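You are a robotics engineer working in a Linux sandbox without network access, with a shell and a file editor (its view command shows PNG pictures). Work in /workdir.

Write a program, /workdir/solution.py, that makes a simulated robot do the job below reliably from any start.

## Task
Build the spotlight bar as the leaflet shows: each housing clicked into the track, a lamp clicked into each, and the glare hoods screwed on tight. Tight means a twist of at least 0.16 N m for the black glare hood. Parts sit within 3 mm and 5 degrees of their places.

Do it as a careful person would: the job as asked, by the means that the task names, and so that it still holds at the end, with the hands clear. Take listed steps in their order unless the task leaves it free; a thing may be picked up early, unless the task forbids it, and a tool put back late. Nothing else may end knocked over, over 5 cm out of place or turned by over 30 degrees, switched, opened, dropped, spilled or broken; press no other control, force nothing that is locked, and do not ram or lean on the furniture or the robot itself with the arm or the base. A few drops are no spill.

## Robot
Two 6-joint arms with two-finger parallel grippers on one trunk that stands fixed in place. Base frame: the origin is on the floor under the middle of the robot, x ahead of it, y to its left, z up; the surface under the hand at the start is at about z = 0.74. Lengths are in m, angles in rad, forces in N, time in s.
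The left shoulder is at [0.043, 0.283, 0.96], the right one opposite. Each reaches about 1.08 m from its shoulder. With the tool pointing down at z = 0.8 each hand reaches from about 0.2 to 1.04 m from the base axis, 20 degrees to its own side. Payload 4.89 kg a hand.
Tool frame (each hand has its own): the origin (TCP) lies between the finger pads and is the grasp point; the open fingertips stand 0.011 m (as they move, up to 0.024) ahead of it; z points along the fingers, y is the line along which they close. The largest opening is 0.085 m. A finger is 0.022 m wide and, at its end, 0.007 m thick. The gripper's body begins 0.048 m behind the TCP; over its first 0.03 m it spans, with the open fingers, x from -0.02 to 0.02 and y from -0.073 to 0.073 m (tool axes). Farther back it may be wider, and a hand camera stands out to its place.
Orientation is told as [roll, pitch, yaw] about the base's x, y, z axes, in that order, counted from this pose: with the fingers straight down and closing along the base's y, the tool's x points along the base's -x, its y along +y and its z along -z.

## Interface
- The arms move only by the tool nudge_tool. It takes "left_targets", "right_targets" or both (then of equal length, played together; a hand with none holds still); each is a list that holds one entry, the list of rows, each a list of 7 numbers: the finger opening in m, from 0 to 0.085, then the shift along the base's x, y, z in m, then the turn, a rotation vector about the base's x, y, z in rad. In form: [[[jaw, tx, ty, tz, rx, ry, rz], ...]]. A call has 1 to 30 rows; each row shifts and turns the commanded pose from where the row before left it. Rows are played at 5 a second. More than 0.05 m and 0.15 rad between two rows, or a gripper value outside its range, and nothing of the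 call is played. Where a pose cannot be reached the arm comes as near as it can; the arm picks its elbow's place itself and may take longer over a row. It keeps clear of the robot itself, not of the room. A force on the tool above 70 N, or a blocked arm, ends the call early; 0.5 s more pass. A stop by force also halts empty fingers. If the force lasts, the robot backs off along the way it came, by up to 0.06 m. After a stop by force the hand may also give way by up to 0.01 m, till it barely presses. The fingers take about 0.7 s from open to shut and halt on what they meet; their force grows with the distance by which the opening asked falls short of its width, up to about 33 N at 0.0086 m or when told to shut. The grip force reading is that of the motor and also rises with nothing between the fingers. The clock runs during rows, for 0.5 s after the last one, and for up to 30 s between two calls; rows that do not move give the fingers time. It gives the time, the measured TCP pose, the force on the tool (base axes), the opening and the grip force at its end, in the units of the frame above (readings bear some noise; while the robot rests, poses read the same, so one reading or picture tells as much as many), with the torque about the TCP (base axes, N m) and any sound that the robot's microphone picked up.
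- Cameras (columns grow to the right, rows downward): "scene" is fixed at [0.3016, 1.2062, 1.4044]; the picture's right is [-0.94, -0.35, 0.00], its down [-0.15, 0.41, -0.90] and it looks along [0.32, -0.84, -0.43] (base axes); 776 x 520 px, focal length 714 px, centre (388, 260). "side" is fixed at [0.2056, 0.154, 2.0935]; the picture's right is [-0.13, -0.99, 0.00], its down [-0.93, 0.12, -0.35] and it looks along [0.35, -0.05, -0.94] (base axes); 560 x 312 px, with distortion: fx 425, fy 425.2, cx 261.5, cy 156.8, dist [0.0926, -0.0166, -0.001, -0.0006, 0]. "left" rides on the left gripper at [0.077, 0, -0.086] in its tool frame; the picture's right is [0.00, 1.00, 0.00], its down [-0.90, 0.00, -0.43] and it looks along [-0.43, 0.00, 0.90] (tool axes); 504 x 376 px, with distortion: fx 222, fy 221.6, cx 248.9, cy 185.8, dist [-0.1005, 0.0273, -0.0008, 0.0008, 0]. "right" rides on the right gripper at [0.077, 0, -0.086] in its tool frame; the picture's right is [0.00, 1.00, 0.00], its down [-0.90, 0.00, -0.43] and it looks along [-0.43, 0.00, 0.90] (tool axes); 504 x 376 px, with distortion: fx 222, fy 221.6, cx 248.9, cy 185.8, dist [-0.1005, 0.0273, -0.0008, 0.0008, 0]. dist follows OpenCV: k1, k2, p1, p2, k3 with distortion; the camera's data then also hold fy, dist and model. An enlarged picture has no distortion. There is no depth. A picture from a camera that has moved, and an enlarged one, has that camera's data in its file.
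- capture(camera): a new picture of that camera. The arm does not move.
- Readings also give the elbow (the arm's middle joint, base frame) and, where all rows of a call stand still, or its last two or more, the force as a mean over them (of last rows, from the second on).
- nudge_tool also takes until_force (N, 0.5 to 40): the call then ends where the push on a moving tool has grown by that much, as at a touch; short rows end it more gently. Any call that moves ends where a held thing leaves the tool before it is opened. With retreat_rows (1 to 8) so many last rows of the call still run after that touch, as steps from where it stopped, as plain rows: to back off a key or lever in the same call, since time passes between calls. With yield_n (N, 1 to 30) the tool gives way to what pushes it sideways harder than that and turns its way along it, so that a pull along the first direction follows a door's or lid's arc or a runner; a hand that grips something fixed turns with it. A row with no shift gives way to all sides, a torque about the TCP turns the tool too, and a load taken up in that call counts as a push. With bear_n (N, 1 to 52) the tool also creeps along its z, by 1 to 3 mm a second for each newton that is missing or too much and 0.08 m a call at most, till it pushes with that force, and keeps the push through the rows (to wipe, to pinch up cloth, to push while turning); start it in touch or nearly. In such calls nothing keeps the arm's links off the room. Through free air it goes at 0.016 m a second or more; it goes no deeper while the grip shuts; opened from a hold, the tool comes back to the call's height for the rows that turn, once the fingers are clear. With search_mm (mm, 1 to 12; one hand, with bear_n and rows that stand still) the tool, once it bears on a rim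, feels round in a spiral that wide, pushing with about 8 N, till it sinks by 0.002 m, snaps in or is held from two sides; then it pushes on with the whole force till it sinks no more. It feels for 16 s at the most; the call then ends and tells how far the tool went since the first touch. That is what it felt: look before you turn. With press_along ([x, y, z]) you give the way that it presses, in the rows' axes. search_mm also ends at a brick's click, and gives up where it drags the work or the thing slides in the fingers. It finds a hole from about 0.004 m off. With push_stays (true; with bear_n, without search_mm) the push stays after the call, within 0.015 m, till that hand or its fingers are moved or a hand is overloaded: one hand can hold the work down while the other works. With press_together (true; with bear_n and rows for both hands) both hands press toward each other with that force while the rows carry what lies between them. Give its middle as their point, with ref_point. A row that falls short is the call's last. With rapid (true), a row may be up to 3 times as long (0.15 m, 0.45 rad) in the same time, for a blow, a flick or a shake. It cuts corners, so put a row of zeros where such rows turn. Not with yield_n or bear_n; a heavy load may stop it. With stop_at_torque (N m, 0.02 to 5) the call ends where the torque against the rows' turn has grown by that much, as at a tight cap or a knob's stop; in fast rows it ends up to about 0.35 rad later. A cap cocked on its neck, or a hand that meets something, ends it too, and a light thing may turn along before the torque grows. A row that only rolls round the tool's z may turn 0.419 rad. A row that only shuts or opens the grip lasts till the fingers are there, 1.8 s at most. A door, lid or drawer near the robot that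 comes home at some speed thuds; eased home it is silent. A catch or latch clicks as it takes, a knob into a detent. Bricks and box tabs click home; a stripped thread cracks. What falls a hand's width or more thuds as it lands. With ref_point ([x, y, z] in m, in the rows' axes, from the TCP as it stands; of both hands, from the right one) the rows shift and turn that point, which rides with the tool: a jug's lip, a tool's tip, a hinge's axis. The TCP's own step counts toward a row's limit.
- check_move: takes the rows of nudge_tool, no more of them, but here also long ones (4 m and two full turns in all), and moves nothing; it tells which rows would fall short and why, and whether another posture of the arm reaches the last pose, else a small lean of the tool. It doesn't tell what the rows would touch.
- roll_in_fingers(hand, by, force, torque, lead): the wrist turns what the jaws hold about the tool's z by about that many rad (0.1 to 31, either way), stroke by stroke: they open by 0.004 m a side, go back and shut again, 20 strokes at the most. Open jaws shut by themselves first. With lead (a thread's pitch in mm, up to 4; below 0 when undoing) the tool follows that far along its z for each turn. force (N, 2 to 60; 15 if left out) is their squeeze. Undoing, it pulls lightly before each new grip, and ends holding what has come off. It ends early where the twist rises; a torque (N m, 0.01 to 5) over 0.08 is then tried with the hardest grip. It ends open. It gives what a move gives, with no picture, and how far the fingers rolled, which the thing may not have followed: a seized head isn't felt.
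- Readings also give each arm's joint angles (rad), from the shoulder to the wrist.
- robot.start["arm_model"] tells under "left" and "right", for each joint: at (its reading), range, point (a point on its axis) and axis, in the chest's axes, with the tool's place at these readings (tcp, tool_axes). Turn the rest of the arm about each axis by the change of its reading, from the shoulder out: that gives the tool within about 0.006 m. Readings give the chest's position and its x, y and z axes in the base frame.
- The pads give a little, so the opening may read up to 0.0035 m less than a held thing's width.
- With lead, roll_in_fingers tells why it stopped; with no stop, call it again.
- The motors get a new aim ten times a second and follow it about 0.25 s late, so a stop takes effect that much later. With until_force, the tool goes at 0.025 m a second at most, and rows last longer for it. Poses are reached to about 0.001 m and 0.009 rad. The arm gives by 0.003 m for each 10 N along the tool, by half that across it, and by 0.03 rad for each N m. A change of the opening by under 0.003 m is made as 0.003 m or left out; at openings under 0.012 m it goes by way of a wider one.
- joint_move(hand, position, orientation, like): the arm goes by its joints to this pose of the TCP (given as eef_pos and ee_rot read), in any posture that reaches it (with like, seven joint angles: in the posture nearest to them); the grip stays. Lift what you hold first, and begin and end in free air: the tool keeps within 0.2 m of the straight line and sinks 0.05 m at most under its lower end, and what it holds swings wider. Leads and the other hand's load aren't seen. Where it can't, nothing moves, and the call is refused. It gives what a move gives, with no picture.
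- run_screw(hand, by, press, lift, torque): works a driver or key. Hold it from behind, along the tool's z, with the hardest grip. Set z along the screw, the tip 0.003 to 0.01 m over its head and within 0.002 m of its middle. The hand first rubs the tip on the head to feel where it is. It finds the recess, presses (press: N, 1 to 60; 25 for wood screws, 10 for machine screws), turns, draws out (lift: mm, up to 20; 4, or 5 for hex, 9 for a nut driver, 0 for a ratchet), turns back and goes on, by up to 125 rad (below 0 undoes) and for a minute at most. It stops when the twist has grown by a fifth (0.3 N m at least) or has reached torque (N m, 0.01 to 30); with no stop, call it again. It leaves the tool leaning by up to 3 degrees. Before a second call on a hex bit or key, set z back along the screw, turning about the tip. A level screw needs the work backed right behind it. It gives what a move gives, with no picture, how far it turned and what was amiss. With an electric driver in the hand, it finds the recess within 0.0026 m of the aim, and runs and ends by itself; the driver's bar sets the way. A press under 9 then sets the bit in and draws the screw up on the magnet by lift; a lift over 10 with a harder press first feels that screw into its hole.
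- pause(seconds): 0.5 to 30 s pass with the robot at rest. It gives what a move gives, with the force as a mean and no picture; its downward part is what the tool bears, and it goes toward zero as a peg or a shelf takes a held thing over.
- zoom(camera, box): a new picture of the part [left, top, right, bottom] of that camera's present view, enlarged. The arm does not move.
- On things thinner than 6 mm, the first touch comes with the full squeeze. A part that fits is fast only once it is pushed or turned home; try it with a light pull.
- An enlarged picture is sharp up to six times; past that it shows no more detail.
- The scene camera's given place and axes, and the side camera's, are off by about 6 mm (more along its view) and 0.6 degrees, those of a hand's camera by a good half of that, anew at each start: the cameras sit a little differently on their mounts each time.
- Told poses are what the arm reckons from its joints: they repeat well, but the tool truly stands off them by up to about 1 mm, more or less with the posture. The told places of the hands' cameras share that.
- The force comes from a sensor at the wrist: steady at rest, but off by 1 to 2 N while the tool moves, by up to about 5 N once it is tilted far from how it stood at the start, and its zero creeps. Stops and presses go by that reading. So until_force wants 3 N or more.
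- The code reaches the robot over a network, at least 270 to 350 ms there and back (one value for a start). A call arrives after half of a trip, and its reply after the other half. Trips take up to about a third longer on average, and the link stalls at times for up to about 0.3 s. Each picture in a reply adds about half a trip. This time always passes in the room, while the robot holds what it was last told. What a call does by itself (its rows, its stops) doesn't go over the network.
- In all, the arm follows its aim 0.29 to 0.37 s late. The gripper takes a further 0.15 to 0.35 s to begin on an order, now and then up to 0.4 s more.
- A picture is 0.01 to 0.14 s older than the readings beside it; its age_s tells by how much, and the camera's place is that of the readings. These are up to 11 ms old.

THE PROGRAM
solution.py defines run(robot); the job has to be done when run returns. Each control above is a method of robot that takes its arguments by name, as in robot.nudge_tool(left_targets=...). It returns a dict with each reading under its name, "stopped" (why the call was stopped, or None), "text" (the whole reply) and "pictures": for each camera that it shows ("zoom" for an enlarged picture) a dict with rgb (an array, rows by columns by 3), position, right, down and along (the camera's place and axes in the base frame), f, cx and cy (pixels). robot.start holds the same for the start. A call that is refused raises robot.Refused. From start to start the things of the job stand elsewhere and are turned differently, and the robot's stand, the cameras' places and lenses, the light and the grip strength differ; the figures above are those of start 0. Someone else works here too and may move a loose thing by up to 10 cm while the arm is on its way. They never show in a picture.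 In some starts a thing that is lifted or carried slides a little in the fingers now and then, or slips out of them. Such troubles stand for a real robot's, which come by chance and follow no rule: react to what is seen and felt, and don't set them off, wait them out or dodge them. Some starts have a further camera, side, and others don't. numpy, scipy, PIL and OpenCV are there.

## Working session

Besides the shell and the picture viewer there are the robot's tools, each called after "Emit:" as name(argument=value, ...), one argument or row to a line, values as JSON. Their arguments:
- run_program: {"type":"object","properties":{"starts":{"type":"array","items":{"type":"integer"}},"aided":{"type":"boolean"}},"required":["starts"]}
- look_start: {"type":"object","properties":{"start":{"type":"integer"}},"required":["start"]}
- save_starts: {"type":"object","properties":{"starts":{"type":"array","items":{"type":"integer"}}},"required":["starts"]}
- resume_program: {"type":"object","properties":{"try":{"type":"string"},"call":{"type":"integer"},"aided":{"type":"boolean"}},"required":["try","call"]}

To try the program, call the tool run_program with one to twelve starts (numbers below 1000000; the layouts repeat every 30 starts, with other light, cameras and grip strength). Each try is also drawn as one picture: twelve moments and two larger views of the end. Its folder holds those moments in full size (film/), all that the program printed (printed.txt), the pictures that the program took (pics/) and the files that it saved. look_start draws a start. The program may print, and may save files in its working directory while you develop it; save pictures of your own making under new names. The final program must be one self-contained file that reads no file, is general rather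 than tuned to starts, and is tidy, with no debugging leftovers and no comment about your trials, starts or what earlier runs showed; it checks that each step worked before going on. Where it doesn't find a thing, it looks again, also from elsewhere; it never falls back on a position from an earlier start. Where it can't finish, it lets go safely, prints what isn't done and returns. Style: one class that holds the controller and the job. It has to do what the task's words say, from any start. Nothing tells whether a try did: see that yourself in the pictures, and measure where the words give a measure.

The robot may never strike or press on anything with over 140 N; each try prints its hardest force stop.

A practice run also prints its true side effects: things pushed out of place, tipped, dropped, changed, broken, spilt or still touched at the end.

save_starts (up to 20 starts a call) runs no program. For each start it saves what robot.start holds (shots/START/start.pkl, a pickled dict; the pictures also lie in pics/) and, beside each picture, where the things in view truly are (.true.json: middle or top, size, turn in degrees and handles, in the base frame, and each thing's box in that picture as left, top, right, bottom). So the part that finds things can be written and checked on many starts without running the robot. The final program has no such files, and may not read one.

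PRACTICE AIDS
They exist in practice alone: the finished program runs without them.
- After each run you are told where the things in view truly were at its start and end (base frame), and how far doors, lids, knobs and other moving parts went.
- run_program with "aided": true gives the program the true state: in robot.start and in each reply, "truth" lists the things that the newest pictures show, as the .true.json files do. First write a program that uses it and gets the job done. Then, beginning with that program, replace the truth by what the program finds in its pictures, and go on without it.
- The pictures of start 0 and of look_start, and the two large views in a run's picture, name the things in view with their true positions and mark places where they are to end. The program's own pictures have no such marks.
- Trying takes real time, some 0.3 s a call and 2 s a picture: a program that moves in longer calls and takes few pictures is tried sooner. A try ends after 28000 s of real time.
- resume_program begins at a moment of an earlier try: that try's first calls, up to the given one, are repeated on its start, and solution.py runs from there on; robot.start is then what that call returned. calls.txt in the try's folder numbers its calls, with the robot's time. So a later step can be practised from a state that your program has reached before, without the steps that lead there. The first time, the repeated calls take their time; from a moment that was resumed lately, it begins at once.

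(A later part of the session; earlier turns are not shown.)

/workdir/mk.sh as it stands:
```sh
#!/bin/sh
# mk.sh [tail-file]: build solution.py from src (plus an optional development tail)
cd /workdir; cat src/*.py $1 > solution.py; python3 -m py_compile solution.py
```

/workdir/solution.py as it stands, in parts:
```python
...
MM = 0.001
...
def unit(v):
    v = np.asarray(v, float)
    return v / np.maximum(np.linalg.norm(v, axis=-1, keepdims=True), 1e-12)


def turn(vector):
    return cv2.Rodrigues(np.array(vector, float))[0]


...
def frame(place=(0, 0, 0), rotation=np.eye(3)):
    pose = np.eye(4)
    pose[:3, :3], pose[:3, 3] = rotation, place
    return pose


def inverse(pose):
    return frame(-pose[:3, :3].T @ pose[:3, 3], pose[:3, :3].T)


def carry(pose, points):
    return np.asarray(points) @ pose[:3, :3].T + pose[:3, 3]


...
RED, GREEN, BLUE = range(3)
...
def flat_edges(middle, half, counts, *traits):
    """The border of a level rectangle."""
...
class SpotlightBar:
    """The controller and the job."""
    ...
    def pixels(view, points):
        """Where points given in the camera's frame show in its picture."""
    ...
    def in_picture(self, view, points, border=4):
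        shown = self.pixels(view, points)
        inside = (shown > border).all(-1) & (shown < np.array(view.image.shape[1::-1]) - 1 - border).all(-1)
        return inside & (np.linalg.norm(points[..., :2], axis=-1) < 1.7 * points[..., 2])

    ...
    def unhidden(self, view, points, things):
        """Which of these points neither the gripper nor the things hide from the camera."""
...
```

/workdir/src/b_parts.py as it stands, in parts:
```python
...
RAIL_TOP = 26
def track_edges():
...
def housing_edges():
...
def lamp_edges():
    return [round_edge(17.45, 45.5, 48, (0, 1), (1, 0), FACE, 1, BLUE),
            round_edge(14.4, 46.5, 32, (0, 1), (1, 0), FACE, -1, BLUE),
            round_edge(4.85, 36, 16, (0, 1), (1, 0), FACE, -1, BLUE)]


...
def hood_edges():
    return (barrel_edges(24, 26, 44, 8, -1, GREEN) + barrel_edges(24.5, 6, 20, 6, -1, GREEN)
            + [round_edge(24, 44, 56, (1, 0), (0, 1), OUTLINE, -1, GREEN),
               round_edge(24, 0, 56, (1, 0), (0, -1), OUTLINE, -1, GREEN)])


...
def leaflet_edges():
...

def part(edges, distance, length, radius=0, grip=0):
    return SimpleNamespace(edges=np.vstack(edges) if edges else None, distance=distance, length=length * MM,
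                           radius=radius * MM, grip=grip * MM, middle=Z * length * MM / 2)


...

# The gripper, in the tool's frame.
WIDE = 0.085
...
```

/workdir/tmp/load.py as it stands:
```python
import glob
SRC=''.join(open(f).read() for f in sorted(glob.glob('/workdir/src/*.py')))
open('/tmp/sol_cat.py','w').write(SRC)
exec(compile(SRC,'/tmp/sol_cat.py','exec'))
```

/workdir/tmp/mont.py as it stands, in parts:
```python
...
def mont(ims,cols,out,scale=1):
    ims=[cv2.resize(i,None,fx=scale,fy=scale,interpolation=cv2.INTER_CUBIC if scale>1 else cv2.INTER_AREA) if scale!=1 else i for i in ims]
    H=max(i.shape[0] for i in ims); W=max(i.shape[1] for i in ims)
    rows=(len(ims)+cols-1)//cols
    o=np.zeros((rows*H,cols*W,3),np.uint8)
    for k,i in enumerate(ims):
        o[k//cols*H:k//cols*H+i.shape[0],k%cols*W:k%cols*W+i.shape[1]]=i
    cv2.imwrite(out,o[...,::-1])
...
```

Emit:
run_program(
  starts=[34,52,54,44,43,50,38,47,45,56],
  aided=true,
)

```text
start 34: the program ran to its end; ended at 32 s after 18 calls; force stops 0; side effects: none; picture: runs/008_start34/film.png
truly, at the start (base frame, m): white lighting track middle [0.68, -0.099, 0.753], turned -88.0 degrees; white spot housing middle [0.432, 0.055, 0.762], turned -167.0 degrees; white spot housing middle [0.807, -0.01, 0.762], turned -180.0 degrees; white spot housing middle [0.498, 0.0, 0.762], turned 138.0 degrees; reflector lamp middle [0.733, -0.419, 0.782], turned -103.0 degrees; reflector lamp middle [0.799, -0.435, 0.782], turned -103.0 degrees; reflector lamp middle [0.866, -0.45, 0.782], turned -103.0 degrees; black glare hood middle [0.526, -0.207, 0.762], turned 118.0 degrees; black glare hood middle [0.789, -0.255, 0.762], turned 154.0 degrees; black glare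 hood middle [0.8, -0.159, 0.762], turned 166.0 degrees; leaflet middle [0.963, -0.076, 0.873], turned -90.0 degrees; wooden lamp block middle [0.799, -0.435, 0.757], turned -103.0 degrees
truly, at the end (base frame, m): white lighting track middle [0.68, -0.099, 0.753], turned -88.0 degrees; white spot housing middle [0.432, 0.055, 0.762], turned -167.0 degrees; white spot housing middle [0.807, -0.01, 0.762], turned -180.0 degrees; white spot housing middle [0.498, 0.0, 0.762], turned 138.0 degrees; reflector lamp middle [0.733, -0.419, 0.782], turned -103.0 degrees; reflector lamp middle [0.799, -0.435, 0.782], turned -103.0 degrees; reflector lamp middle [0.866, -0.45, 0.782], turned -103.0 degrees; black glare hood middle [0.526, -0.207, 0.762], turned 118.0 degrees; black glare hood middle [0.789, -0.255, 0.762], turned 154.0 degrees; black glare hood middle [0.8, -0.159, 0.762], turned 166.0 degrees; wooden lamp block middle [0.799, -0.435, 0.757], turned -103.0 degrees
True True True True True True True True True True

start 52: the program ran to its end; ended at 32 s after 18 calls; force stops 0; side effects: none; picture: runs/008_start52/film.png
truly, at the start (base frame, m): white lighting track middle [0.705, -0.17, 0.753], turned 66.0 degrees; white spot housing middle [0.521, 0.261, 0.762], turned -150.0 degrees; white spot housing middle [0.677, 0.174, 0.762], turned 135.0 degrees; white spot housing middle [0.607, 0.126, 0.762], turned 56.0 degrees; reflector lamp middle [0.612, -0.437, 0.782], turned -108.0 degrees; reflector lamp middle [0.677, -0.457, 0.782], turned -108.0 degrees; reflector lamp middle [0.742, -0.478, 0.782], turned -108.0 degrees; black glare hood middle [0.511, -0.025, 0.762], turned 156.0 degrees; black glare hood middle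 [0.487, -0.255, 0.762], turned -123.0 degrees; black glare hood middle [0.508, -0.172, 0.762], turned 124.0 degrees; wooden lamp block middle [0.677, -0.457, 0.757], turned -108.0 degrees
truly, at the end (base frame, m): white lighting track middle [0.705, -0.17, 0.753], turned 66.0 degrees; white spot housing middle [0.521, 0.261, 0.762], turned -150.0 degrees; white spot housing middle [0.677, 0.174, 0.762], turned 135.0 degrees; white spot housing middle [0.607, 0.126, 0.762], turned 56.0 degrees; reflector lamp middle [0.612, -0.437, 0.782], turned -108.0 degrees; reflector lamp middle [0.677, -0.457, 0.782], turned -108.0 degrees; reflector lamp middle [0.742, -0.478, 0.782], turned -108.0 degrees; black glare hood middle [0.511, -0.025, 0.762], turned 156.0 degrees; black glare hood middle [0.487, -0.255, 0.762], turned -123.0 degrees; black glare hood middle [0.508, -0.172, 0.762], turned 124.0 degrees; wooden lamp block middle [0.677, -0.457, 0.757], turned -108.0 degrees
True True True True True True True True True True

start 54: the program ran to its end; ended at 31 s after 18 calls; force stops 0; side effects: none; picture: runs/008_start54/film.png
truly, at the start (base frame, m): white lighting track middle [0.683, -0.091, 0.753], turned -179.0 degrees; white spot housing middle [0.715, 0.068, 0.762], turned 137.0 degrees; white spot housing middle [0.732, 0.22, 0.762], turned 31.0 degrees; white spot housing middle [0.794, 0.032, 0.762], turned 56.0 degrees; reflector lamp middle [0.627, -0.402, 0.782], turned -110.0 degrees; reflector lamp middle [0.691, -0.425, 0.782], turned -110.0 degrees; reflector lamp middle [0.755, -0.448, 0.782], turned -110.0 degrees; black glare hood middle [0.544, 0.051, 0.762], turned 111.0 degrees; black glare hood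 middle [0.425, -0.248, 0.762], turned 134.0 degrees; black glare hood middle [0.582, -0.284, 0.762], turned 49.0 degrees; wooden lamp block middle [0.691, -0.425, 0.757], turned -110.0 degrees
truly, at the end (base frame, m): white lighting track middle [0.683, -0.091, 0.753], turned -179.0 degrees; white spot housing middle [0.715, 0.068, 0.762], turned 137.0 degrees; white spot housing middle [0.732, 0.22, 0.762], turned 31.0 degrees; white spot housing middle [0.794, 0.032, 0.762], turned 56.0 degrees; reflector lamp middle [0.627, -0.402, 0.782], turned -110.0 degrees; reflector lamp middle [0.691, -0.425, 0.782], turned -110.0 degrees; reflector lamp middle [0.755, -0.448, 0.782], turned -110.0 degrees; black glare hood middle [0.544, 0.051, 0.762], turned 111.0 degrees; black glare hood middle [0.425, -0.248, 0.762], turned 134.0 degrees; black glare hood middle [0.582, -0.284, 0.762], turned 49.0 degrees; wooden lamp block middle [0.691, -0.425, 0.757], turned -110.0 degrees; leaflet middle [1.009, -0.125, 0.873], turned -90.0 degrees
True True True True True True True True True True

start 44: the program ran to its end; ended at 31 s after 18 calls; force stops 0; side effects: none; picture: runs/008_start44/film.png
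truly, at the start (base frame, m): white lighting track middle [0.826, 0.091, 0.753], turned -94.0 degrees; white spot housing middle [0.49, 0.148, 0.762], turned 27.0 degrees; white spot housing middle [0.7, 0.281, 0.762], turned -179.0 degrees; white spot housing middle [0.701, 0.155, 0.762], turned 8.0 degrees; reflector lamp middle [0.668, -0.25, 0.782], turned -114.0 degrees; reflector lamp middle [0.73, -0.278, 0.782], turned -114.0 degrees; reflector lamp middle [0.792, -0.306, 0.782], turned -114.0 degrees; black glare hood middle [0.442, 0.313, 0.762], turned 4.0 degrees; black glare hood middle [0.407, -0.046, 0.762], turned 158.0 degrees; black glare hood middle [0.686, -0.037, 0.762], turned 38.0 degrees; wooden lamp block middle [0.73, -0.278, 0.757], turned -114.0 degrees
truly, at the end (base frame, m): white lighting track middle [0.826, 0.091, 0.753], turned -94.0 degrees; white spot housing middle [0.49, 0.148, 0.762], turned 27.0 degrees; white spot housing middle [0.7, 0.281, 0.762], turned -179.0 degrees; white spot housing middle [0.701, 0.155, 0.762], turned 8.0 degrees; reflector lamp middle [0.668, -0.25, 0.782], turned -114.0 degrees; reflector lamp middle [0.73, -0.278, 0.782], turned -114.0 degrees; reflector lamp middle [0.792, -0.306, 0.782], turned -114.0 degrees; black glare hood middle [0.442, 0.313, 0.762], turned 4.0 degrees; black glare hood middle [0.407, -0.046, 0.762], turned 158.0 degrees; black glare hood middle [0.686, -0.037, 0.762], turned 38.0 degrees; wooden lamp block middle [0.73, -0.278, 0.757], turned -114.0 degrees
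True True True True True True True True True True

start 43: the program ran to its end; ended at 31 s after 18 calls; force stops 0; side effects: none; picture: runs/008_start43/film.png
truly, at the start (base frame, m): white lighting track middle [0.743, 0.12, 0.753], turned -92.0 degrees; white spot housing middle [0.689, 0.383, 0.762], turned -177.0 degrees; white spot housing middle [0.869, 0.228, 0.762], turned 145.0 degrees; white spot housing middle [0.554, 0.216, 0.762], turned 42.0 degrees; reflector lamp middle [0.716, -0.181, 0.782], turned -98.0 degrees; reflector lamp middle [0.784, -0.191, 0.782], turned -98.0 degrees; reflector lamp middle [0.851, -0.201, 0.782], turned -98.0 degrees; black glare hood middle [0.677, 0.473, 0.762], turned -174.0 degrees; black glare hood middle [0.562, 0.105, 0.762], turned 14.0 degrees; black glare hood middle [0.49, 0.355, 0.762], turned 106.0 degrees; wooden lamp block middle [0.784, -0.191, 0.757], turned -98.0 degrees; leaflet middle [1.009, 0.125, 0.873], turned -90.0 degrees
truly, at the end (base frame, m): white lighting track middle [0.743, 0.12, 0.753], turned -92.0 degrees; white spot housing middle [0.689, 0.383, 0.762], turned -177.0 degrees; white spot housing middle [0.869, 0.228, 0.762], turned 145.0 degrees; white spot housing middle [0.554, 0.216, 0.762], turned 42.0 degrees; reflector lamp middle [0.716, -0.181, 0.782], turned -98.0 degrees; reflector lamp middle [0.784, -0.191, 0.782], turned -98.0 degrees; reflector lamp middle [0.851, -0.201, 0.782], turned -98.0 degrees; black glare hood middle [0.677, 0.473, 0.762], turned -174.0 degrees; black glare hood middle [0.562, 0.105, 0.762], turned 14.0 degrees; black glare hood middle [0.49, 0.355, 0.762], turned 106.0 degrees; wooden lamp block middle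 [0.784, -0.191, 0.757], turned -98.0 degrees
True True True True True True True True True True

start 50: the program ran to its end; ended at 32 s after 18 calls; force stops 0; side effects: none; picture: runs/008_start50/film.png
truly, at the start (base frame, m): white lighting track middle [0.666, -0.109, 0.753], turned -91.0 degrees; white spot housing middle [0.498, -0.007, 0.762], turned 48.0 degrees; white spot housing middle [0.799, -0.155, 0.762], turned 108.0 degrees; white spot housing middle [0.785, 0.037, 0.762], turned -120.0 degrees; reflector lamp middle [0.7, -0.363, 0.782], turned -95.0 degrees; reflector lamp middle [0.768, -0.369, 0.782], turned -95.0 degrees; reflector lamp middle [0.835, -0.375, 0.782], turned -95.0 degrees; black glare hood middle [0.732, 0.148, 0.762], turned 108.0 degrees; black glare hood middle [0.542, 0.221, 0.762], turned 8.0 degrees; black glare hood middle [0.776, -0.272, 0.762], turned 169.0 degrees; wooden lamp block middle [0.768, -0.369, 0.757], turned -95.0 degrees
truly, at the end (base frame, m): white lighting track middle [0.666, -0.109, 0.753], turned -91.0 degrees; white spot housing middle [0.498, -0.007, 0.762], turned 48.0 degrees; white spot housing middle [0.799, -0.155, 0.762], turned 108.0 degrees; white spot housing middle [0.785, 0.037, 0.762], turned -120.0 degrees; reflector lamp middle [0.7, -0.363, 0.782], turned -95.0 degrees; reflector lamp middle [0.768, -0.369, 0.782], turned -95.0 degrees; reflector lamp middle [0.835, -0.375, 0.782], turned -95.0 degrees; black glare hood middle [0.732, 0.148, 0.762], turned 108.0 degrees; black glare hood middle [0.542, 0.221, 0.762], turned 8.0 degrees; black glare hood middle [0.776, -0.272, 0.762], turned 169.0 degrees; wooden lamp block middle [0.768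, -0.369, 0.757], turned -95.0 degrees; leaflet middle [0.959, -0.075, 0.873], turned -90.0 degrees
True True True True True True True True True True

start 38: the program ran to its end; ended at 33 s after 18 calls; force stops 0; side effects: none; picture: runs/008_start38/film.png
truly, at the start (base frame, m): white lighting track middle [0.659, -0.069, 0.753], turned -89.0 degrees; white spot housing middle [0.785, 0.241, 0.762], turned 28.0 degrees; white spot housing middle [0.644, 0.379, 0.762], turned -81.0 degrees; white spot housing middle [0.761, 0.016, 0.762], turned 180.0 degrees; reflector lamp middle [0.635, -0.328, 0.782], turned -100.0 degrees; reflector lamp middle [0.702, -0.34, 0.782], turned -100.0 degrees; reflector lamp middle [0.769, -0.352, 0.782], turned -100.0 degrees; black glare hood middle [0.471, 0.339, 0.762], turned -58.0 degrees; black glare hood middle [0.772, -0.207, 0.762], turned 110.0 degrees; black glare hood middle [0.524, -0.335, 0.762], turned 116.0 degrees; wooden lamp block middle [0.702, -0.34, 0.757], turned -100.0 degrees
truly, at the end (base frame, m): white lighting track middle [0.659, -0.069, 0.753], turned -89.0 degrees; white spot housing middle [0.785, 0.241, 0.762], turned 28.0 degrees; white spot housing middle [0.644, 0.379, 0.762], turned -81.0 degrees; white spot housing middle [0.761, 0.016, 0.762], turned 180.0 degrees; reflector lamp middle [0.635, -0.328, 0.782], turned -100.0 degrees; reflector lamp middle [0.702, -0.34, 0.782], turned -100.0 degrees; reflector lamp middle [0.769, -0.352, 0.782], turned -100.0 degrees; black glare hood middle [0.471, 0.339, 0.762], turned -58.0 degrees; black glare hood middle [0.772, -0.207, 0.762], turned 110.0 degrees; black glare hood middle [0.524, -0.335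, 0.762], turned 116.0 degrees; wooden lamp block middle [0.702, -0.34, 0.757], turned -100.0 degrees
True True True True True True True True True True

start 47: the program ran to its end; ended at 35 s after 18 calls; force stops 0; side effects: none; picture: runs/008_start47/film.png
truly, at the start (base frame, m): white lighting track middle [0.529, -0.154, 0.753], turned -1.0 degrees; white spot housing middle [0.58, 0.189, 0.762], turned -127.0 degrees; white spot housing middle [0.816, 0.241, 0.762], turned 107.0 degrees; white spot housing middle [0.628, 0.009, 0.762], turned -82.0 degrees; reflector lamp middle [0.558, -0.314, 0.782], turned -96.0 degrees; reflector lamp middle [0.626, -0.322, 0.782], turned -96.0 degrees; reflector lamp middle [0.694, -0.329, 0.782], turned -96.0 degrees; black glare hood middle [0.502, 0.087, 0.762], turned -90.0 degrees; black glare hood middle [0.685, 0.318, 0.762], turned 67.0 degrees; black glare hood middle [0.811, 0.024, 0.762], turned -31.0 degrees; wooden lamp block middle [0.626, -0.322, 0.757], turned -96.0 degrees; leaflet middle [0.959, -0.025, 0.873], turned -90.0 degrees
truly, at the end (base frame, m): white lighting track middle [0.529, -0.154, 0.753], turned -1.0 degrees; white spot housing middle [0.58, 0.189, 0.762], turned -127.0 degrees; white spot housing middle [0.816, 0.241, 0.762], turned 107.0 degrees; white spot housing middle [0.628, 0.009, 0.762], turned -82.0 degrees; reflector lamp middle [0.558, -0.314, 0.782], turned -96.0 degrees; reflector lamp middle [0.626, -0.322, 0.782], turned -96.0 degrees; reflector lamp middle [0.694, -0.329, 0.782], turned -96.0 degrees; black glare hood middle [0.502, 0.087, 0.762], turned -90.0 degrees; black glare hood middle [0.685, 0.318, 0.762], turned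 67.0 degrees; black glare hood middle [0.811, 0.024, 0.762], turned -31.0 degrees; wooden lamp block middle [0.626, -0.322, 0.757], turned -96.0 degrees
True True True True True True True True True True

start 45: the program ran to its end; ended at 32 s after 18 calls; force stops 0; side effects: none; picture: runs/008_start45/film.png
truly, at the start (base frame, m): white lighting track middle [0.528, 0.154, 0.753], turned 178.0 degrees; white spot housing middle [0.739, 0.032, 0.762], turned -65.0 degrees; white spot housing middle [0.63, -0.035, 0.762], turned 165.0 degrees; white spot housing middle [0.705, 0.283, 0.762], turned 78.0 degrees; reflector lamp middle [0.661, -0.335, 0.782], turned -112.0 degrees; reflector lamp middle [0.724, -0.361, 0.782], turned -112.0 degrees; reflector lamp middle [0.787, -0.387, 0.782], turned -112.0 degrees; black glare hood middle [0.807, 0.165, 0.762], turned 133.0 degrees; black glare hood middle [0.589, -0.168, 0.762], turned -95.0 degrees; black glare hood middle [0.713, -0.163, 0.762], turned 84.0 degrees; wooden lamp block middle [0.724, -0.361, 0.757], turned -112.0 degrees
truly, at the end (base frame, m): white lighting track middle [0.528, 0.154, 0.753], turned 178.0 degrees; white spot housing middle [0.739, 0.032, 0.762], turned -65.0 degrees; white spot housing middle [0.63, -0.035, 0.762], turned 165.0 degrees; white spot housing middle [0.705, 0.283, 0.762], turned 78.0 degrees; reflector lamp middle [0.661, -0.335, 0.782], turned -112.0 degrees; reflector lamp middle [0.724, -0.361, 0.782], turned -112.0 degrees; reflector lamp middle [0.787, -0.387, 0.782], turned -112.0 degrees; black glare hood middle [0.807, 0.165, 0.762], turned 133.0 degrees; black glare hood middle [0.589, -0.168, 0.762], turned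 -95.0 degrees; black glare hood middle [0.713, -0.163, 0.762], turned 84.0 degrees; wooden lamp block middle [0.724, -0.361, 0.757], turned -112.0 degrees
True True True True True True True True True True

start 56: the program ran to its end; ended at 34 s after 18 calls; force stops 0; side effects: none; picture: runs/008_start56/film.png
truly, at the start (base frame, m): white lighting track middle [0.762, 0.038, 0.753], turned -88.0 degrees; white spot housing middle [0.801, 0.507, 0.762], turned -22.0 degrees; white spot housing middle [0.521, 0.309, 0.762], turned -146.0 degrees; white spot housing middle [0.968, 0.403, 0.762], turned 69.0 degrees; reflector lamp middle [0.648, -0.274, 0.782], turned -78.0 degrees; reflector lamp middle [0.715, -0.26, 0.782], turned -78.0 degrees; reflector lamp middle [0.781, -0.245, 0.782], turned -78.0 degrees; black glare hood middle [0.566, -0.02, 0.762], turned 121.0 degrees; black glare hood middle [0.639, 0.177, 0.762], turned -136.0 degrees; black glare hood middle [0.881, 0.134, 0.762], turned -144.0 degrees; wooden lamp block middle [0.715, -0.26, 0.757], turned -78.0 degrees
truly, at the end (base frame, m): white lighting track middle [0.762, 0.038, 0.753], turned -88.0 degrees; white spot housing middle [0.801, 0.507, 0.762], turned -22.0 degrees; white spot housing middle [0.521, 0.309, 0.762], turned -146.0 degrees; white spot housing middle [0.968, 0.403, 0.762], turned 69.0 degrees; reflector lamp middle [0.648, -0.274, 0.782], turned -78.0 degrees; reflector lamp middle [0.715, -0.26, 0.782], turned -78.0 degrees; reflector lamp middle [0.781, -0.245, 0.782], turned -78.0 degrees; black glare hood middle [0.566, -0.02, 0.762], turned 121.0 degrees; black glare hood middle [0.639, 0.177, 0.762], turned -136.0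 degrees; black glare hood middle [0.881, 0.134, 0.762], turned -144.0 degrees; wooden lamp block middle [0.715, -0.26, 0.757], turned -78.0 degrees
True True True True True True True True True True
```

```bash
cd /workdir
cat > src/e_find.py <<'E'

    # ------------------------------------------------------------------ finding things on the table

    def tone_map(self, views, height):
        """The table seen from above at this height: +1 where it is white, -1 where it is black."""
        points = np.dstack([MAP, np.full(MAP.shape[:2], self.table[views[0].hand] + height)])
        total, weights = 0.0, 1e-6
        for view in views:
            camera = self.camera(view)
            seen = carry(inverse(camera), points)
            grid = self.pixels(view, seen).astype(np.float32)
            colour = cv2.remap(view.image, grid[..., 0], grid[..., 1], cv2.INTER_LINEAR)
            free = np.zeros(points[::3, ::3].shape[:2], np.float32)
            inside = self.in_picture(view, seen)
            free[inside[::3, ::3]] = self.unhidden(view, points[::3, ::3][inside[::3, ::3]], [])
            free = inside & (cv2.resize(cv2.erode(free, np.ones((3, 3))), inside.shape[::-1]) > 0.99)
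            steep = free * unit(camera[:3, 3] - points)[..., 2] ** 6
            warmth = colour[..., RED] / (colour[..., BLUE] + 1)
            wood = np.median(colour[(steep > 0.3) & (warmth >= np.median(warmth[steep > 0.3]))], axis=0)
            red, _, blue = np.moveaxis(colour / wood, -1, 0)
            total = total + steep * (np.clip((blue - 1.15) / 0.4, 0, 1) - np.clip((0.9 - red) / 0.55, 0, 1))
            weights = weights + steep
        return (total / weights).astype(np.float32)

    @staticmethod
    def footprint(kind, rest):
        """The tones of a thing that rests so, seen from above, and the cells that it and a margin cover."""
        shape = PARTS[kind]
        span = np.arange(-shape.span, shape.span + 1e-9, CELL)
        x, y, z = np.meshgrid(span, span, np.arange(0.11, 0, -0.002), indexing="ij")
        points = carry(inverse(rest), np.stack([x, y, z], -1))
        inside = shape.distance(points) < 0.0005
        top = np.take_along_axis(points, inside.argmax(2)[..., None, None], 2)[:, :, 0]
        solid = ndimage.binary_fill_holes(inside.any(2))
        return (shape.tone(top) * solid).astype(np.float32), ndimage.binary_dilation(solid, iterations=3)

    def proposals(self, tones, kind, rest, yaws, count):
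        """The poses at which a thing that rests so matches the map best."""
        pattern, cover = self.footprint(kind, rest)
        middle = ((len(pattern) - 1) / 2,) * 2
        scores = []
        for yaw in yaws:
            spin = cv2.getRotationMatrix2D(middle, np.degrees(yaw), 1)
            turned, covered = (cv2.warpAffine(a.astype(np.float32), spin, a.shape) for a in (pattern, cover))
            gain = 2 * cv2.filter2D(tones, -1, turned) - cv2.filter2D(tones ** 2, -1, covered)
            scores.append(gain / (turned ** 2).sum())
        best, which = np.max(scores, 0), np.argmax(scores, 0)
        cells = np.argwhere((best == ndimage.maximum_filter(best, 11)) & (best > 0.15))
        cells = sorted(map(tuple, cells), key=lambda cell: -best[cell])[:count]
        return [(best[cell], frame((*MAP[cell], np.mean(list(self.table.values()))), turn(Z * yaws[which[cell]])) @ rest)
                for cell in cells]
E
python3 - <<'E'
import re
p='/workdir/src/b_parts.py'; s=open(p).read()
a=s.index('def part('); b=s.index('# The gripper, in the tool')
s=s[:a]+'''def block_edges():
    return flat_edges(np.array([0, 0, 34.0]), (100, 30), (30, 10), -1, RED)


def track_tone(points):
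    return np.where((np.abs(points[..., 1]) < 0.011) & (points[..., 2] < 0.015), -0.6, 0.8)


def housing_tone(points):
    in_mouth = (points[..., 2] > 0.1) & (np.hypot(points[..., 0], points[..., 1]) < 0.016)
    return np.select([in_mouth, points[..., 2] < 0.032, points[..., 2] < 0.044], [-1, -1, 0], 1)


def part(edges, distance, tone, span, length, radius=0, grip=0):
    """`span` bounds the part seen from above; the fingers take it by `radius` at the height `grip`."""
    return SimpleNamespace(edges=np.vstack(edges), distance=distance, span=span * MM, length=length * MM,
                           tone=tone if callable(tone) else lambda points: tone,
                           radius=radius * MM, grip=grip * MM, middle=Z * length * MM / 2)


PARTS = {
    "track": part(track_edges(), track_distance, track_tone, 216, RAIL_TOP),
    "housing": part(housing_edges(), housing_distance, housing_tone, 75, 104, radius=22.5, grip=70),
    "lamp": part(lamp_edges(), lamp_distance, 0.6, 42, 46.5, radius=17.5, grip=39),
    "hood": part(hood_edges(), hood_distance, -1.0, 45, 45, radius=24.2, grip=25),
    "leaflet": part(leaflet_edges(), leaflet_distance, 0.8, 270, 265),
    "block": part(block_edges(), block_distance, -0.4, 114, 34),
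}

# The map of the table on which things are sought.
CELL = 0.003
MAP = np.stack(np.meshgrid(np.arange(0.27, 1.14, CELL), np.arange(-0.63, 0.69, CELL), indexing="ij"), -1)

'''+s[b:]
open(p,'w').write(s)
E
cat > tmp/t2.py <<'E'
import pickle,time,sys
exec(open('/workdir/tmp/load.py').read()); sys.path.insert(0,'/workdir/tmp'); from mont import mont
ims=[]
for s in (34,52,44,56):
    S=SpotlightBar(SimpleNamespace(start=pickle.load(open(f'/workdir/shots/{s%30}/start.pkl','rb'))))
    views,truth=pickle.load(open(f'/workdir/runs/008_start{s}/survey.pkl','rb'))
    for v in views: v.image=v.image.astype(np.float32)
    t0=time.time()
    for h in(0.0225,0.065):
        t=S.tone_map(views,h); ims.append(np.dstack([np.uint8(127+127*t[::-1,::-1])]*3))
    print(time.time()-t0)
mont(ims,4,'/workdir/tmp/m.png')
E
python3 tmp/t2.py
```

```text
2.6455984115600586
2.613856792449951
2.6485841274261475
2.0713210105895996
```

View /workdir/tmp/m.png

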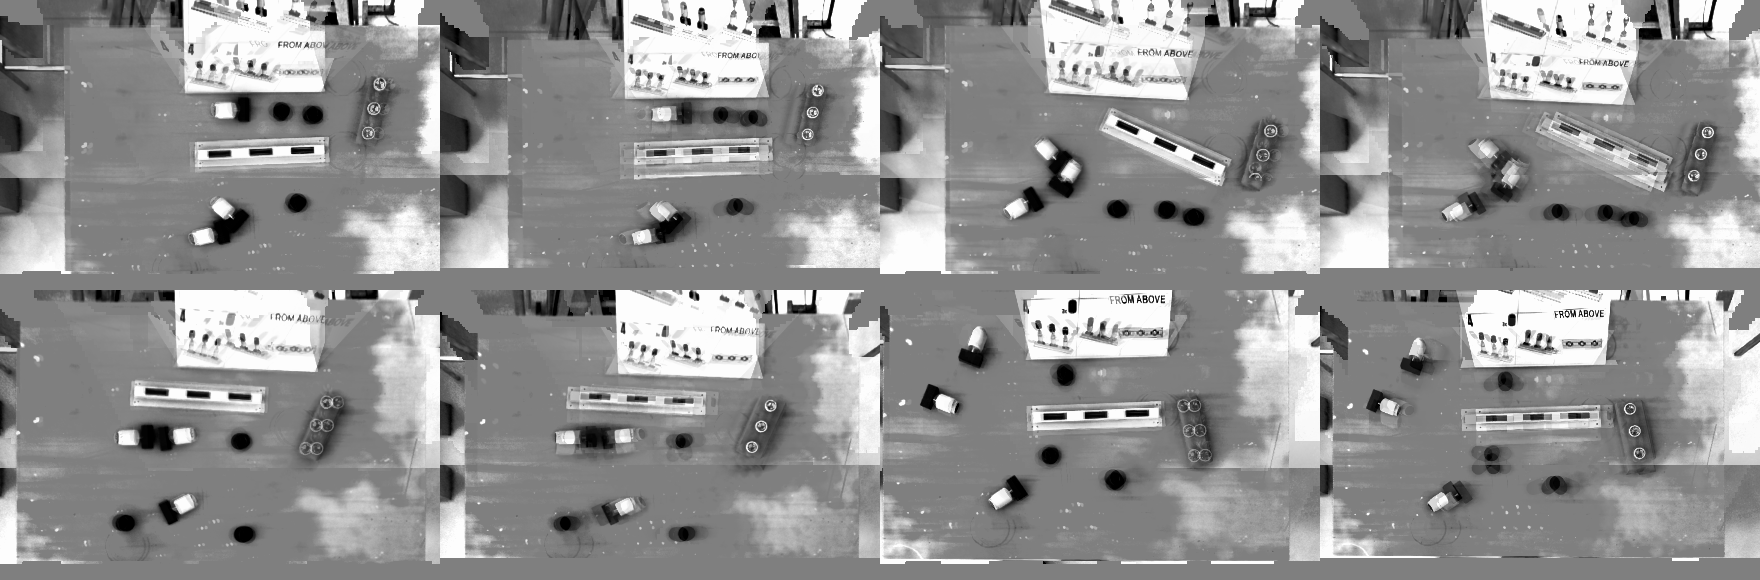

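```bash
cd /workdir; ls; cat mk.sh; wc -l src/*.py
```

```text
__pycache__
lib0.py
mk.sh
pics
runs
shots
solution.py
src
start0
tmp
#!/bin/sh
# mk.sh [tail-file]: build solution.py from src (plus an optional development tail)
cd /workdir; cat src/*.py $1 > solution.py; python3 -m py_compile solution.py
  113 src/a_head.py
  144 src/b_parts.py
  217 src/c_motion.py
  163 src/d_vision.py
   51 src/e_find.py
  688 total
```

```bash
cd /workdir; cat src/a_head.py src/b_parts.py
```

```text
"""Builds the spotlight bar: three housings into the track, a lamp into each, three hoods on top."""
import itertools
from types import SimpleNamespace

import cv2
import numpy as np
from scipy import ndimage, optimize
from scipy.spatial.transform import Rotation

MM = 0.001
HANDS = ("left", "right")
X, Y, Z = np.eye(3)
DOWN = np.diag([-1.0, 1.0, -1.0])


def unit(v):
    v = np.asarray(v, float)
    return v / np.maximum(np.linalg.norm(v, axis=-1, keepdims=True), 1e-12)


def turn(vector):
    return cv2.Rodrigues(np.array(vector, float))[0]


def turn_vector(rotation):
    return Rotation.from_matrix(rotation).as_rotvec()


def frame(place=(0, 0, 0), rotation=np.eye(3)):
    pose = np.eye(4)
    pose[:3, :3], pose[:3, 3] = rotation, place
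    return pose


def inverse(pose):
    return frame(-pose[:3, :3].T @ pose[:3, 3], pose[:3, :3].T)


def carry(pose, points):
    return np.asarray(points) @ pose[:3, :3].T + pose[:3, 3]


def shifted(pose, by):
    return frame(pose[:3, 3] + by, pose[:3, :3])


def wrap(angle):
    return (angle + np.pi) % (2 * np.pi) - np.pi


def to_box(points, low, high):
    """Signed distance from points to a box whose corners are given in mm."""
    low, high = np.multiply(low, MM), np.multiply(high, MM)
    q = np.abs(points - (low + high) / 2) - (high - low) / 2
    return np.linalg.norm(np.maximum(q, 0), axis=-1) + np.minimum(q.max(-1), 0)


def to_drum(points, radius, low, high):
    """Signed distance from points to a cylinder round z whose measures are given in mm."""
    out = np.hypot(points[..., 0], points[..., 1]) - radius * MM
    up = np.abs(points[..., 2] - (low + high) / 2 * MM) - (high - low) / 2 * MM
    return np.hypot(np.maximum(out, 0), np.maximum(up, 0)) + np.minimum(np.maximum(out, up), 0)


# An edge sample is a row of: point, tangent, the normals of its two faces, rounding radius, how
# it shows, tone (+1 where the part is the brighter side, -1 where it is the darker) and colour.
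OUTLINE, FACE, BARREL = range(3)
RED, GREEN, BLUE = range(3)


def edge_rows(points, tangents, first, second, radius, *traits):
    count = len(points)
    columns = [np.broadcast_to(v, (count, 3)) for v in (points * MM, tangents, first, second)]
    return np.hstack(columns + [np.tile([radius * MM, *traits], (count, 1))])


def straight_edge(a, b, count, first, second, *traits, radius=0.0):
    a, b = np.array(a, float), np.array(b, float)
    points = a + np.outer((np.arange(count) + 1.0) / (count + 1), b - a)
    return edge_rows(points, unit(b - a), first, second, radius, *traits)


def round_edge(radius, z, count, first, second, *traits, middle=(0, 0)):
    """A circle round z; the normals of its faces are given as (outward, upward)."""
    angle = np.arange(count) * 2 * np.pi / count
    out = np.outer(np.cos(angle), X) + np.outer(np.sin(angle), Y)
    normals = [unit(out * n[0] + Z * n[1]) for n in (first, second)]
    return edge_rows(out * radius + [*middle, z], np.cross(Z, out), *normals, 0.0, *traits)


def barrel_edges(radius, low, high, count, *traits):
    return [straight_edge((0, 0, low), (0, 0, high), count, side * X, X, BARREL, *traits, radius=radius)
            for side in (-1, 1)]


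def flat_edges(middle, half, counts, *traits):
    """The border of a level rectangle."""
    edges = []
    for (out, along, count), side in itertools.product(((Y, X, counts[0]), (X, Y, counts[1])), (-1, 1)):
        centre = middle + side * out * [*half, 0]
        reach = along * [*half, 0]
        edges.append(straight_edge(centre - reach, centre + reach, count, Z, side * out, FACE, *traits))
    return edges


def box_edges(middle, half, counts, rounding, *traits):
    edges, half = [], np.array(half, float)
    for i, s, t in itertools.product(range(3), (-1, 1), (-1, 1)):
        along, first, second = np.roll(np.eye(3), -i, axis=0) * [[1], [s], [t]]
        centre = middle + (first + second) * (half - rounding)
        edges.append(straight_edge(centre - along * half, centre + along * half, counts[i], first, second,
                                   OUTLINE, *traits, radius=rounding))
    return edges


# The parts, in mm. Each has its origin in the middle of its underside and its z upward as built.
SEAT_PITCH = 125
SLOT_FLOOR = 8
RAIL_TOP = 26


def track_edges():
    edges = box_edges(np.array([0, 0, 2.0]), (200, 40, 2), (50, 10, 0), 0.3, 1, BLUE)
    for x in (-SEAT_PITCH, 0, SEAT_PITCH):
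        edges += flat_edges(np.array([x, 0, RAIL_TOP]), (35.5, 10.35), (16, 6), -1, GREEN)
        for y in (-5.5, 5.5):
            edges += flat_edges(np.array([x, y, SLOT_FLOOR + 0.2]), (35.5, 1.65), (8, 0), 1, RED)
    for middle in itertools.product((-186, 186), (-28, 28)):
        edges.append(round_edge(2.2, 4, 8, (0, 1), (1, 0), FACE, -1, GREEN, middle=middle))
    return edges


def track_distance(points):
    pitch = SEAT_PITCH * MM
    in_seat = points - X * pitch * np.clip(np.round(points[..., :1] / pitch), -1, 1)
    rail = np.maximum(to_box(points, (-190, -14.5, 0), (190, 14.5, RAIL_TOP)),
                      -to_box(in_seat, (-35.5, -10.4, SLOT_FLOOR), (35.5, 10.4, 99)))
    return np.minimum(rail, to_box(points, (-200, -40, 0), (200, 40, 4)))


def housing_edges():
    return (box_edges(np.array([0, 0, 15.0]), (34.95, 10, 15), (20, 8, 10), 1.3, -1, GREEN)
            + barrel_edges(22.55, 48, 90, 16, 1, BLUE)
            + [round_edge(22.55, 47.5, 40, (1, 0), (1, -1), OUTLINE, 1, BLUE),
               round_edge(18.7, 43.9, 40, (1, -1), (0, -1), OUTLINE, 1, BLUE),
               round_edge(18.55, 104, 40, (1, 1), (0, 1), OUTLINE, 1, BLUE),
               round_edge(16.25, 104, 48, (0, 1), (1, 0), FACE, -1, GREEN)])


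def housing_distance(points):
    return np.minimum.reduce([to_box(points, (-35, -10, 0), (35, 10, 30)), to_drum(points, 6, 30, 44),
                              to_drum(points, 22.5, 47.5, 92), to_drum(points, 19, 44, 103.5)])


def lamp_edges():
    return [round_edge(17.45, 45.5, 48, (0, 1), (1, 0), FACE, 1, BLUE),
            round_edge(14.4, 46.5, 32, (0, 1), (1, 0), FACE, -1, BLUE),
            round_edge(4.85, 36, 16, (0, 1), (1, 0), FACE, -1, BLUE)]


def lamp_distance(points):
    body = np.minimum.reduce([to_drum(points, 17.3, 32, 46), to_drum(points, 12, 20, 32), to_drum(points, 8, 0, 20)])
    return np.maximum(body, -to_drum(points, 14.4, 35, 60))


def hood_edges():
    return (barrel_edges(24, 26, 44, 8, -1, GREEN) + barrel_edges(24.5, 6, 20, 6, -1, GREEN)
            + [round_edge(24, 44, 56, (1, 0), (0, 1), OUTLINE, -1, GREEN),
               round_edge(24, 0, 56, (1, 0), (0, -1), OUTLINE, -1, GREEN)])


def hood_distance(points):
    return np.maximum(to_drum(points, 24, 0, 44.5), -to_drum(points, 20.5, -9, 60))


LEAN = frame((0, 0, 5 * MM), turn(Y * np.pi / 6))


def leaflet_edges():
    foot, top = carry(LEAN, [(0, 0, 0), (0, 0, 0.3)]) / MM
    face, _, up = LEAN[:3, :3].T * [[-1], [1], [1]]
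    half = 210 * Y
    return ([straight_edge(foot - half, foot + half, 30, face, -up, FACE, 1, BLUE),
             straight_edge(top - half, top + half, 30, face, up, FACE, 1, GREEN)]
            + [straight_edge(foot + s * half, top + s * half, 30, face, s * Y, FACE, 1, BLUE) for s in (-1, 1)])


def leaflet_distance(points):
    return to_box(carry(inverse(LEAN), points), (0, -210, 0), (130, 210, 300))


def block_distance(points):
    return to_box(points, (-100, -30, 0), (100, 30, 34))


def block_edges():
    return flat_edges(np.array([0, 0, 34.0]), (100, 30), (30, 10), -1, RED)


def track_tone(points):
    return np.where((np.abs(points[..., 1]) < 0.011) & (points[..., 2] < 0.015), -0.6, 0.8)


def housing_tone(points):
    in_mouth = (points[..., 2] > 0.1) & (np.hypot(points[..., 0], points[..., 1]) < 0.016)
    return np.select([in_mouth, points[..., 2] < 0.032, points[..., 2] < 0.044], [-1, -1, 0], 1)


def part(edges, distance, tone, span, length, radius=0, grip=0):
    """`span` bounds the part seen from above; the fingers take it by `radius` at the height `grip`."""
    return SimpleNamespace(edges=np.vstack(edges), distance=distance, span=span * MM, length=length * MM,
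                           tone=tone if callable(tone) else lambda points: tone,
                           radius=radius * MM, grip=grip * MM, middle=Z * length * MM / 2)


PARTS = {
    "track": part(track_edges(), track_distance, track_tone, 216, RAIL_TOP),
    "housing": part(housing_edges(), housing_distance, housing_tone, 75, 104, radius=22.5, grip=70),
    "lamp": part(lamp_edges(), lamp_distance, 0.6, 42, 46.5, radius=17.5, grip=39),
    "hood": part(hood_edges(), hood_distance, -1.0, 45, 45, radius=24.2, grip=25),
    "leaflet": part(leaflet_edges(), leaflet_distance, 0.8, 270, 265),
    "block": part(block_edges(), block_distance, -0.4, 114, 34),
}

# The map of the table on which things are sought.
CELL = 0.003
MAP = np.stack(np.meshgrid(np.arange(0.27, 1.14, CELL), np.arange(-0.63, 0.69, CELL), indexing="ij"), -1)

# The gripper, in the tool's frame.
WIDE = 0.085
CAMERA_PLACE = np.array([0.077, 0.0, -0.086])
CAMERA_AXIS = unit([-0.43, 0.0, 0.903])


def fingertip(opening):
    """How far the fingertips stand ahead of the TCP at this opening."""
    return np.sqrt(0.057 ** 2 - (opening / 2 - 0.006) ** 2) - 0.0327


def gripper_distance(points, opening):
    points = np.stack([points[..., 0], np.abs(points[..., 1]), points[..., 2]], -1)
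    half, tip = opening / 2 / MM, fingertip(opening) / MM
    return np.minimum.reduce([to_box(points, (-12, half - 1, tip - 42), (12, half + 15, tip + 1)),
                              to_box(points, (-21, half - 4, tip - 56), (21, half + 35, tip - 35)),
                              to_box(points, (-22, half - 18, -100), (22, 80, tip - 50)),
                              to_box(points, (-24, -45, -200), (24, 45, -45))])


def gripper_balls(opening):
    """Balls (x, y, z, radius) that cover the gripper and its camera."""
    half, tip = opening / 2 / MM, fingertip(opening) / MM
    finger = [(x, half + y, tip + z, r) for x in (-1, 0, 1) for x, y, z, r in (
        (7.5 * x, 3.5, -3.5, 3.5), (5 * x, 7, -11, 6.5), (5 * x, 7, -20, 6.5), (5 * x, 7, -30, 6.5),
        (11 * x, 7, -46, 10), (8 * x, 23, -47, 10))]
    finger += [(0, (half + 80) / 2, tip - 68, 15), (0, 58, -86, 15), (0, 22, -68, 24)]
    body = [(0, 0, -70, 24), (0, 0, -115, 41), (-42, 0, -100, 24), (55, 0, -115, 12), (84, 0, -98, 22)]
    return np.array(finger + [(x, -y, z, r) for x, y, z, r in finger] + body) * MM
```

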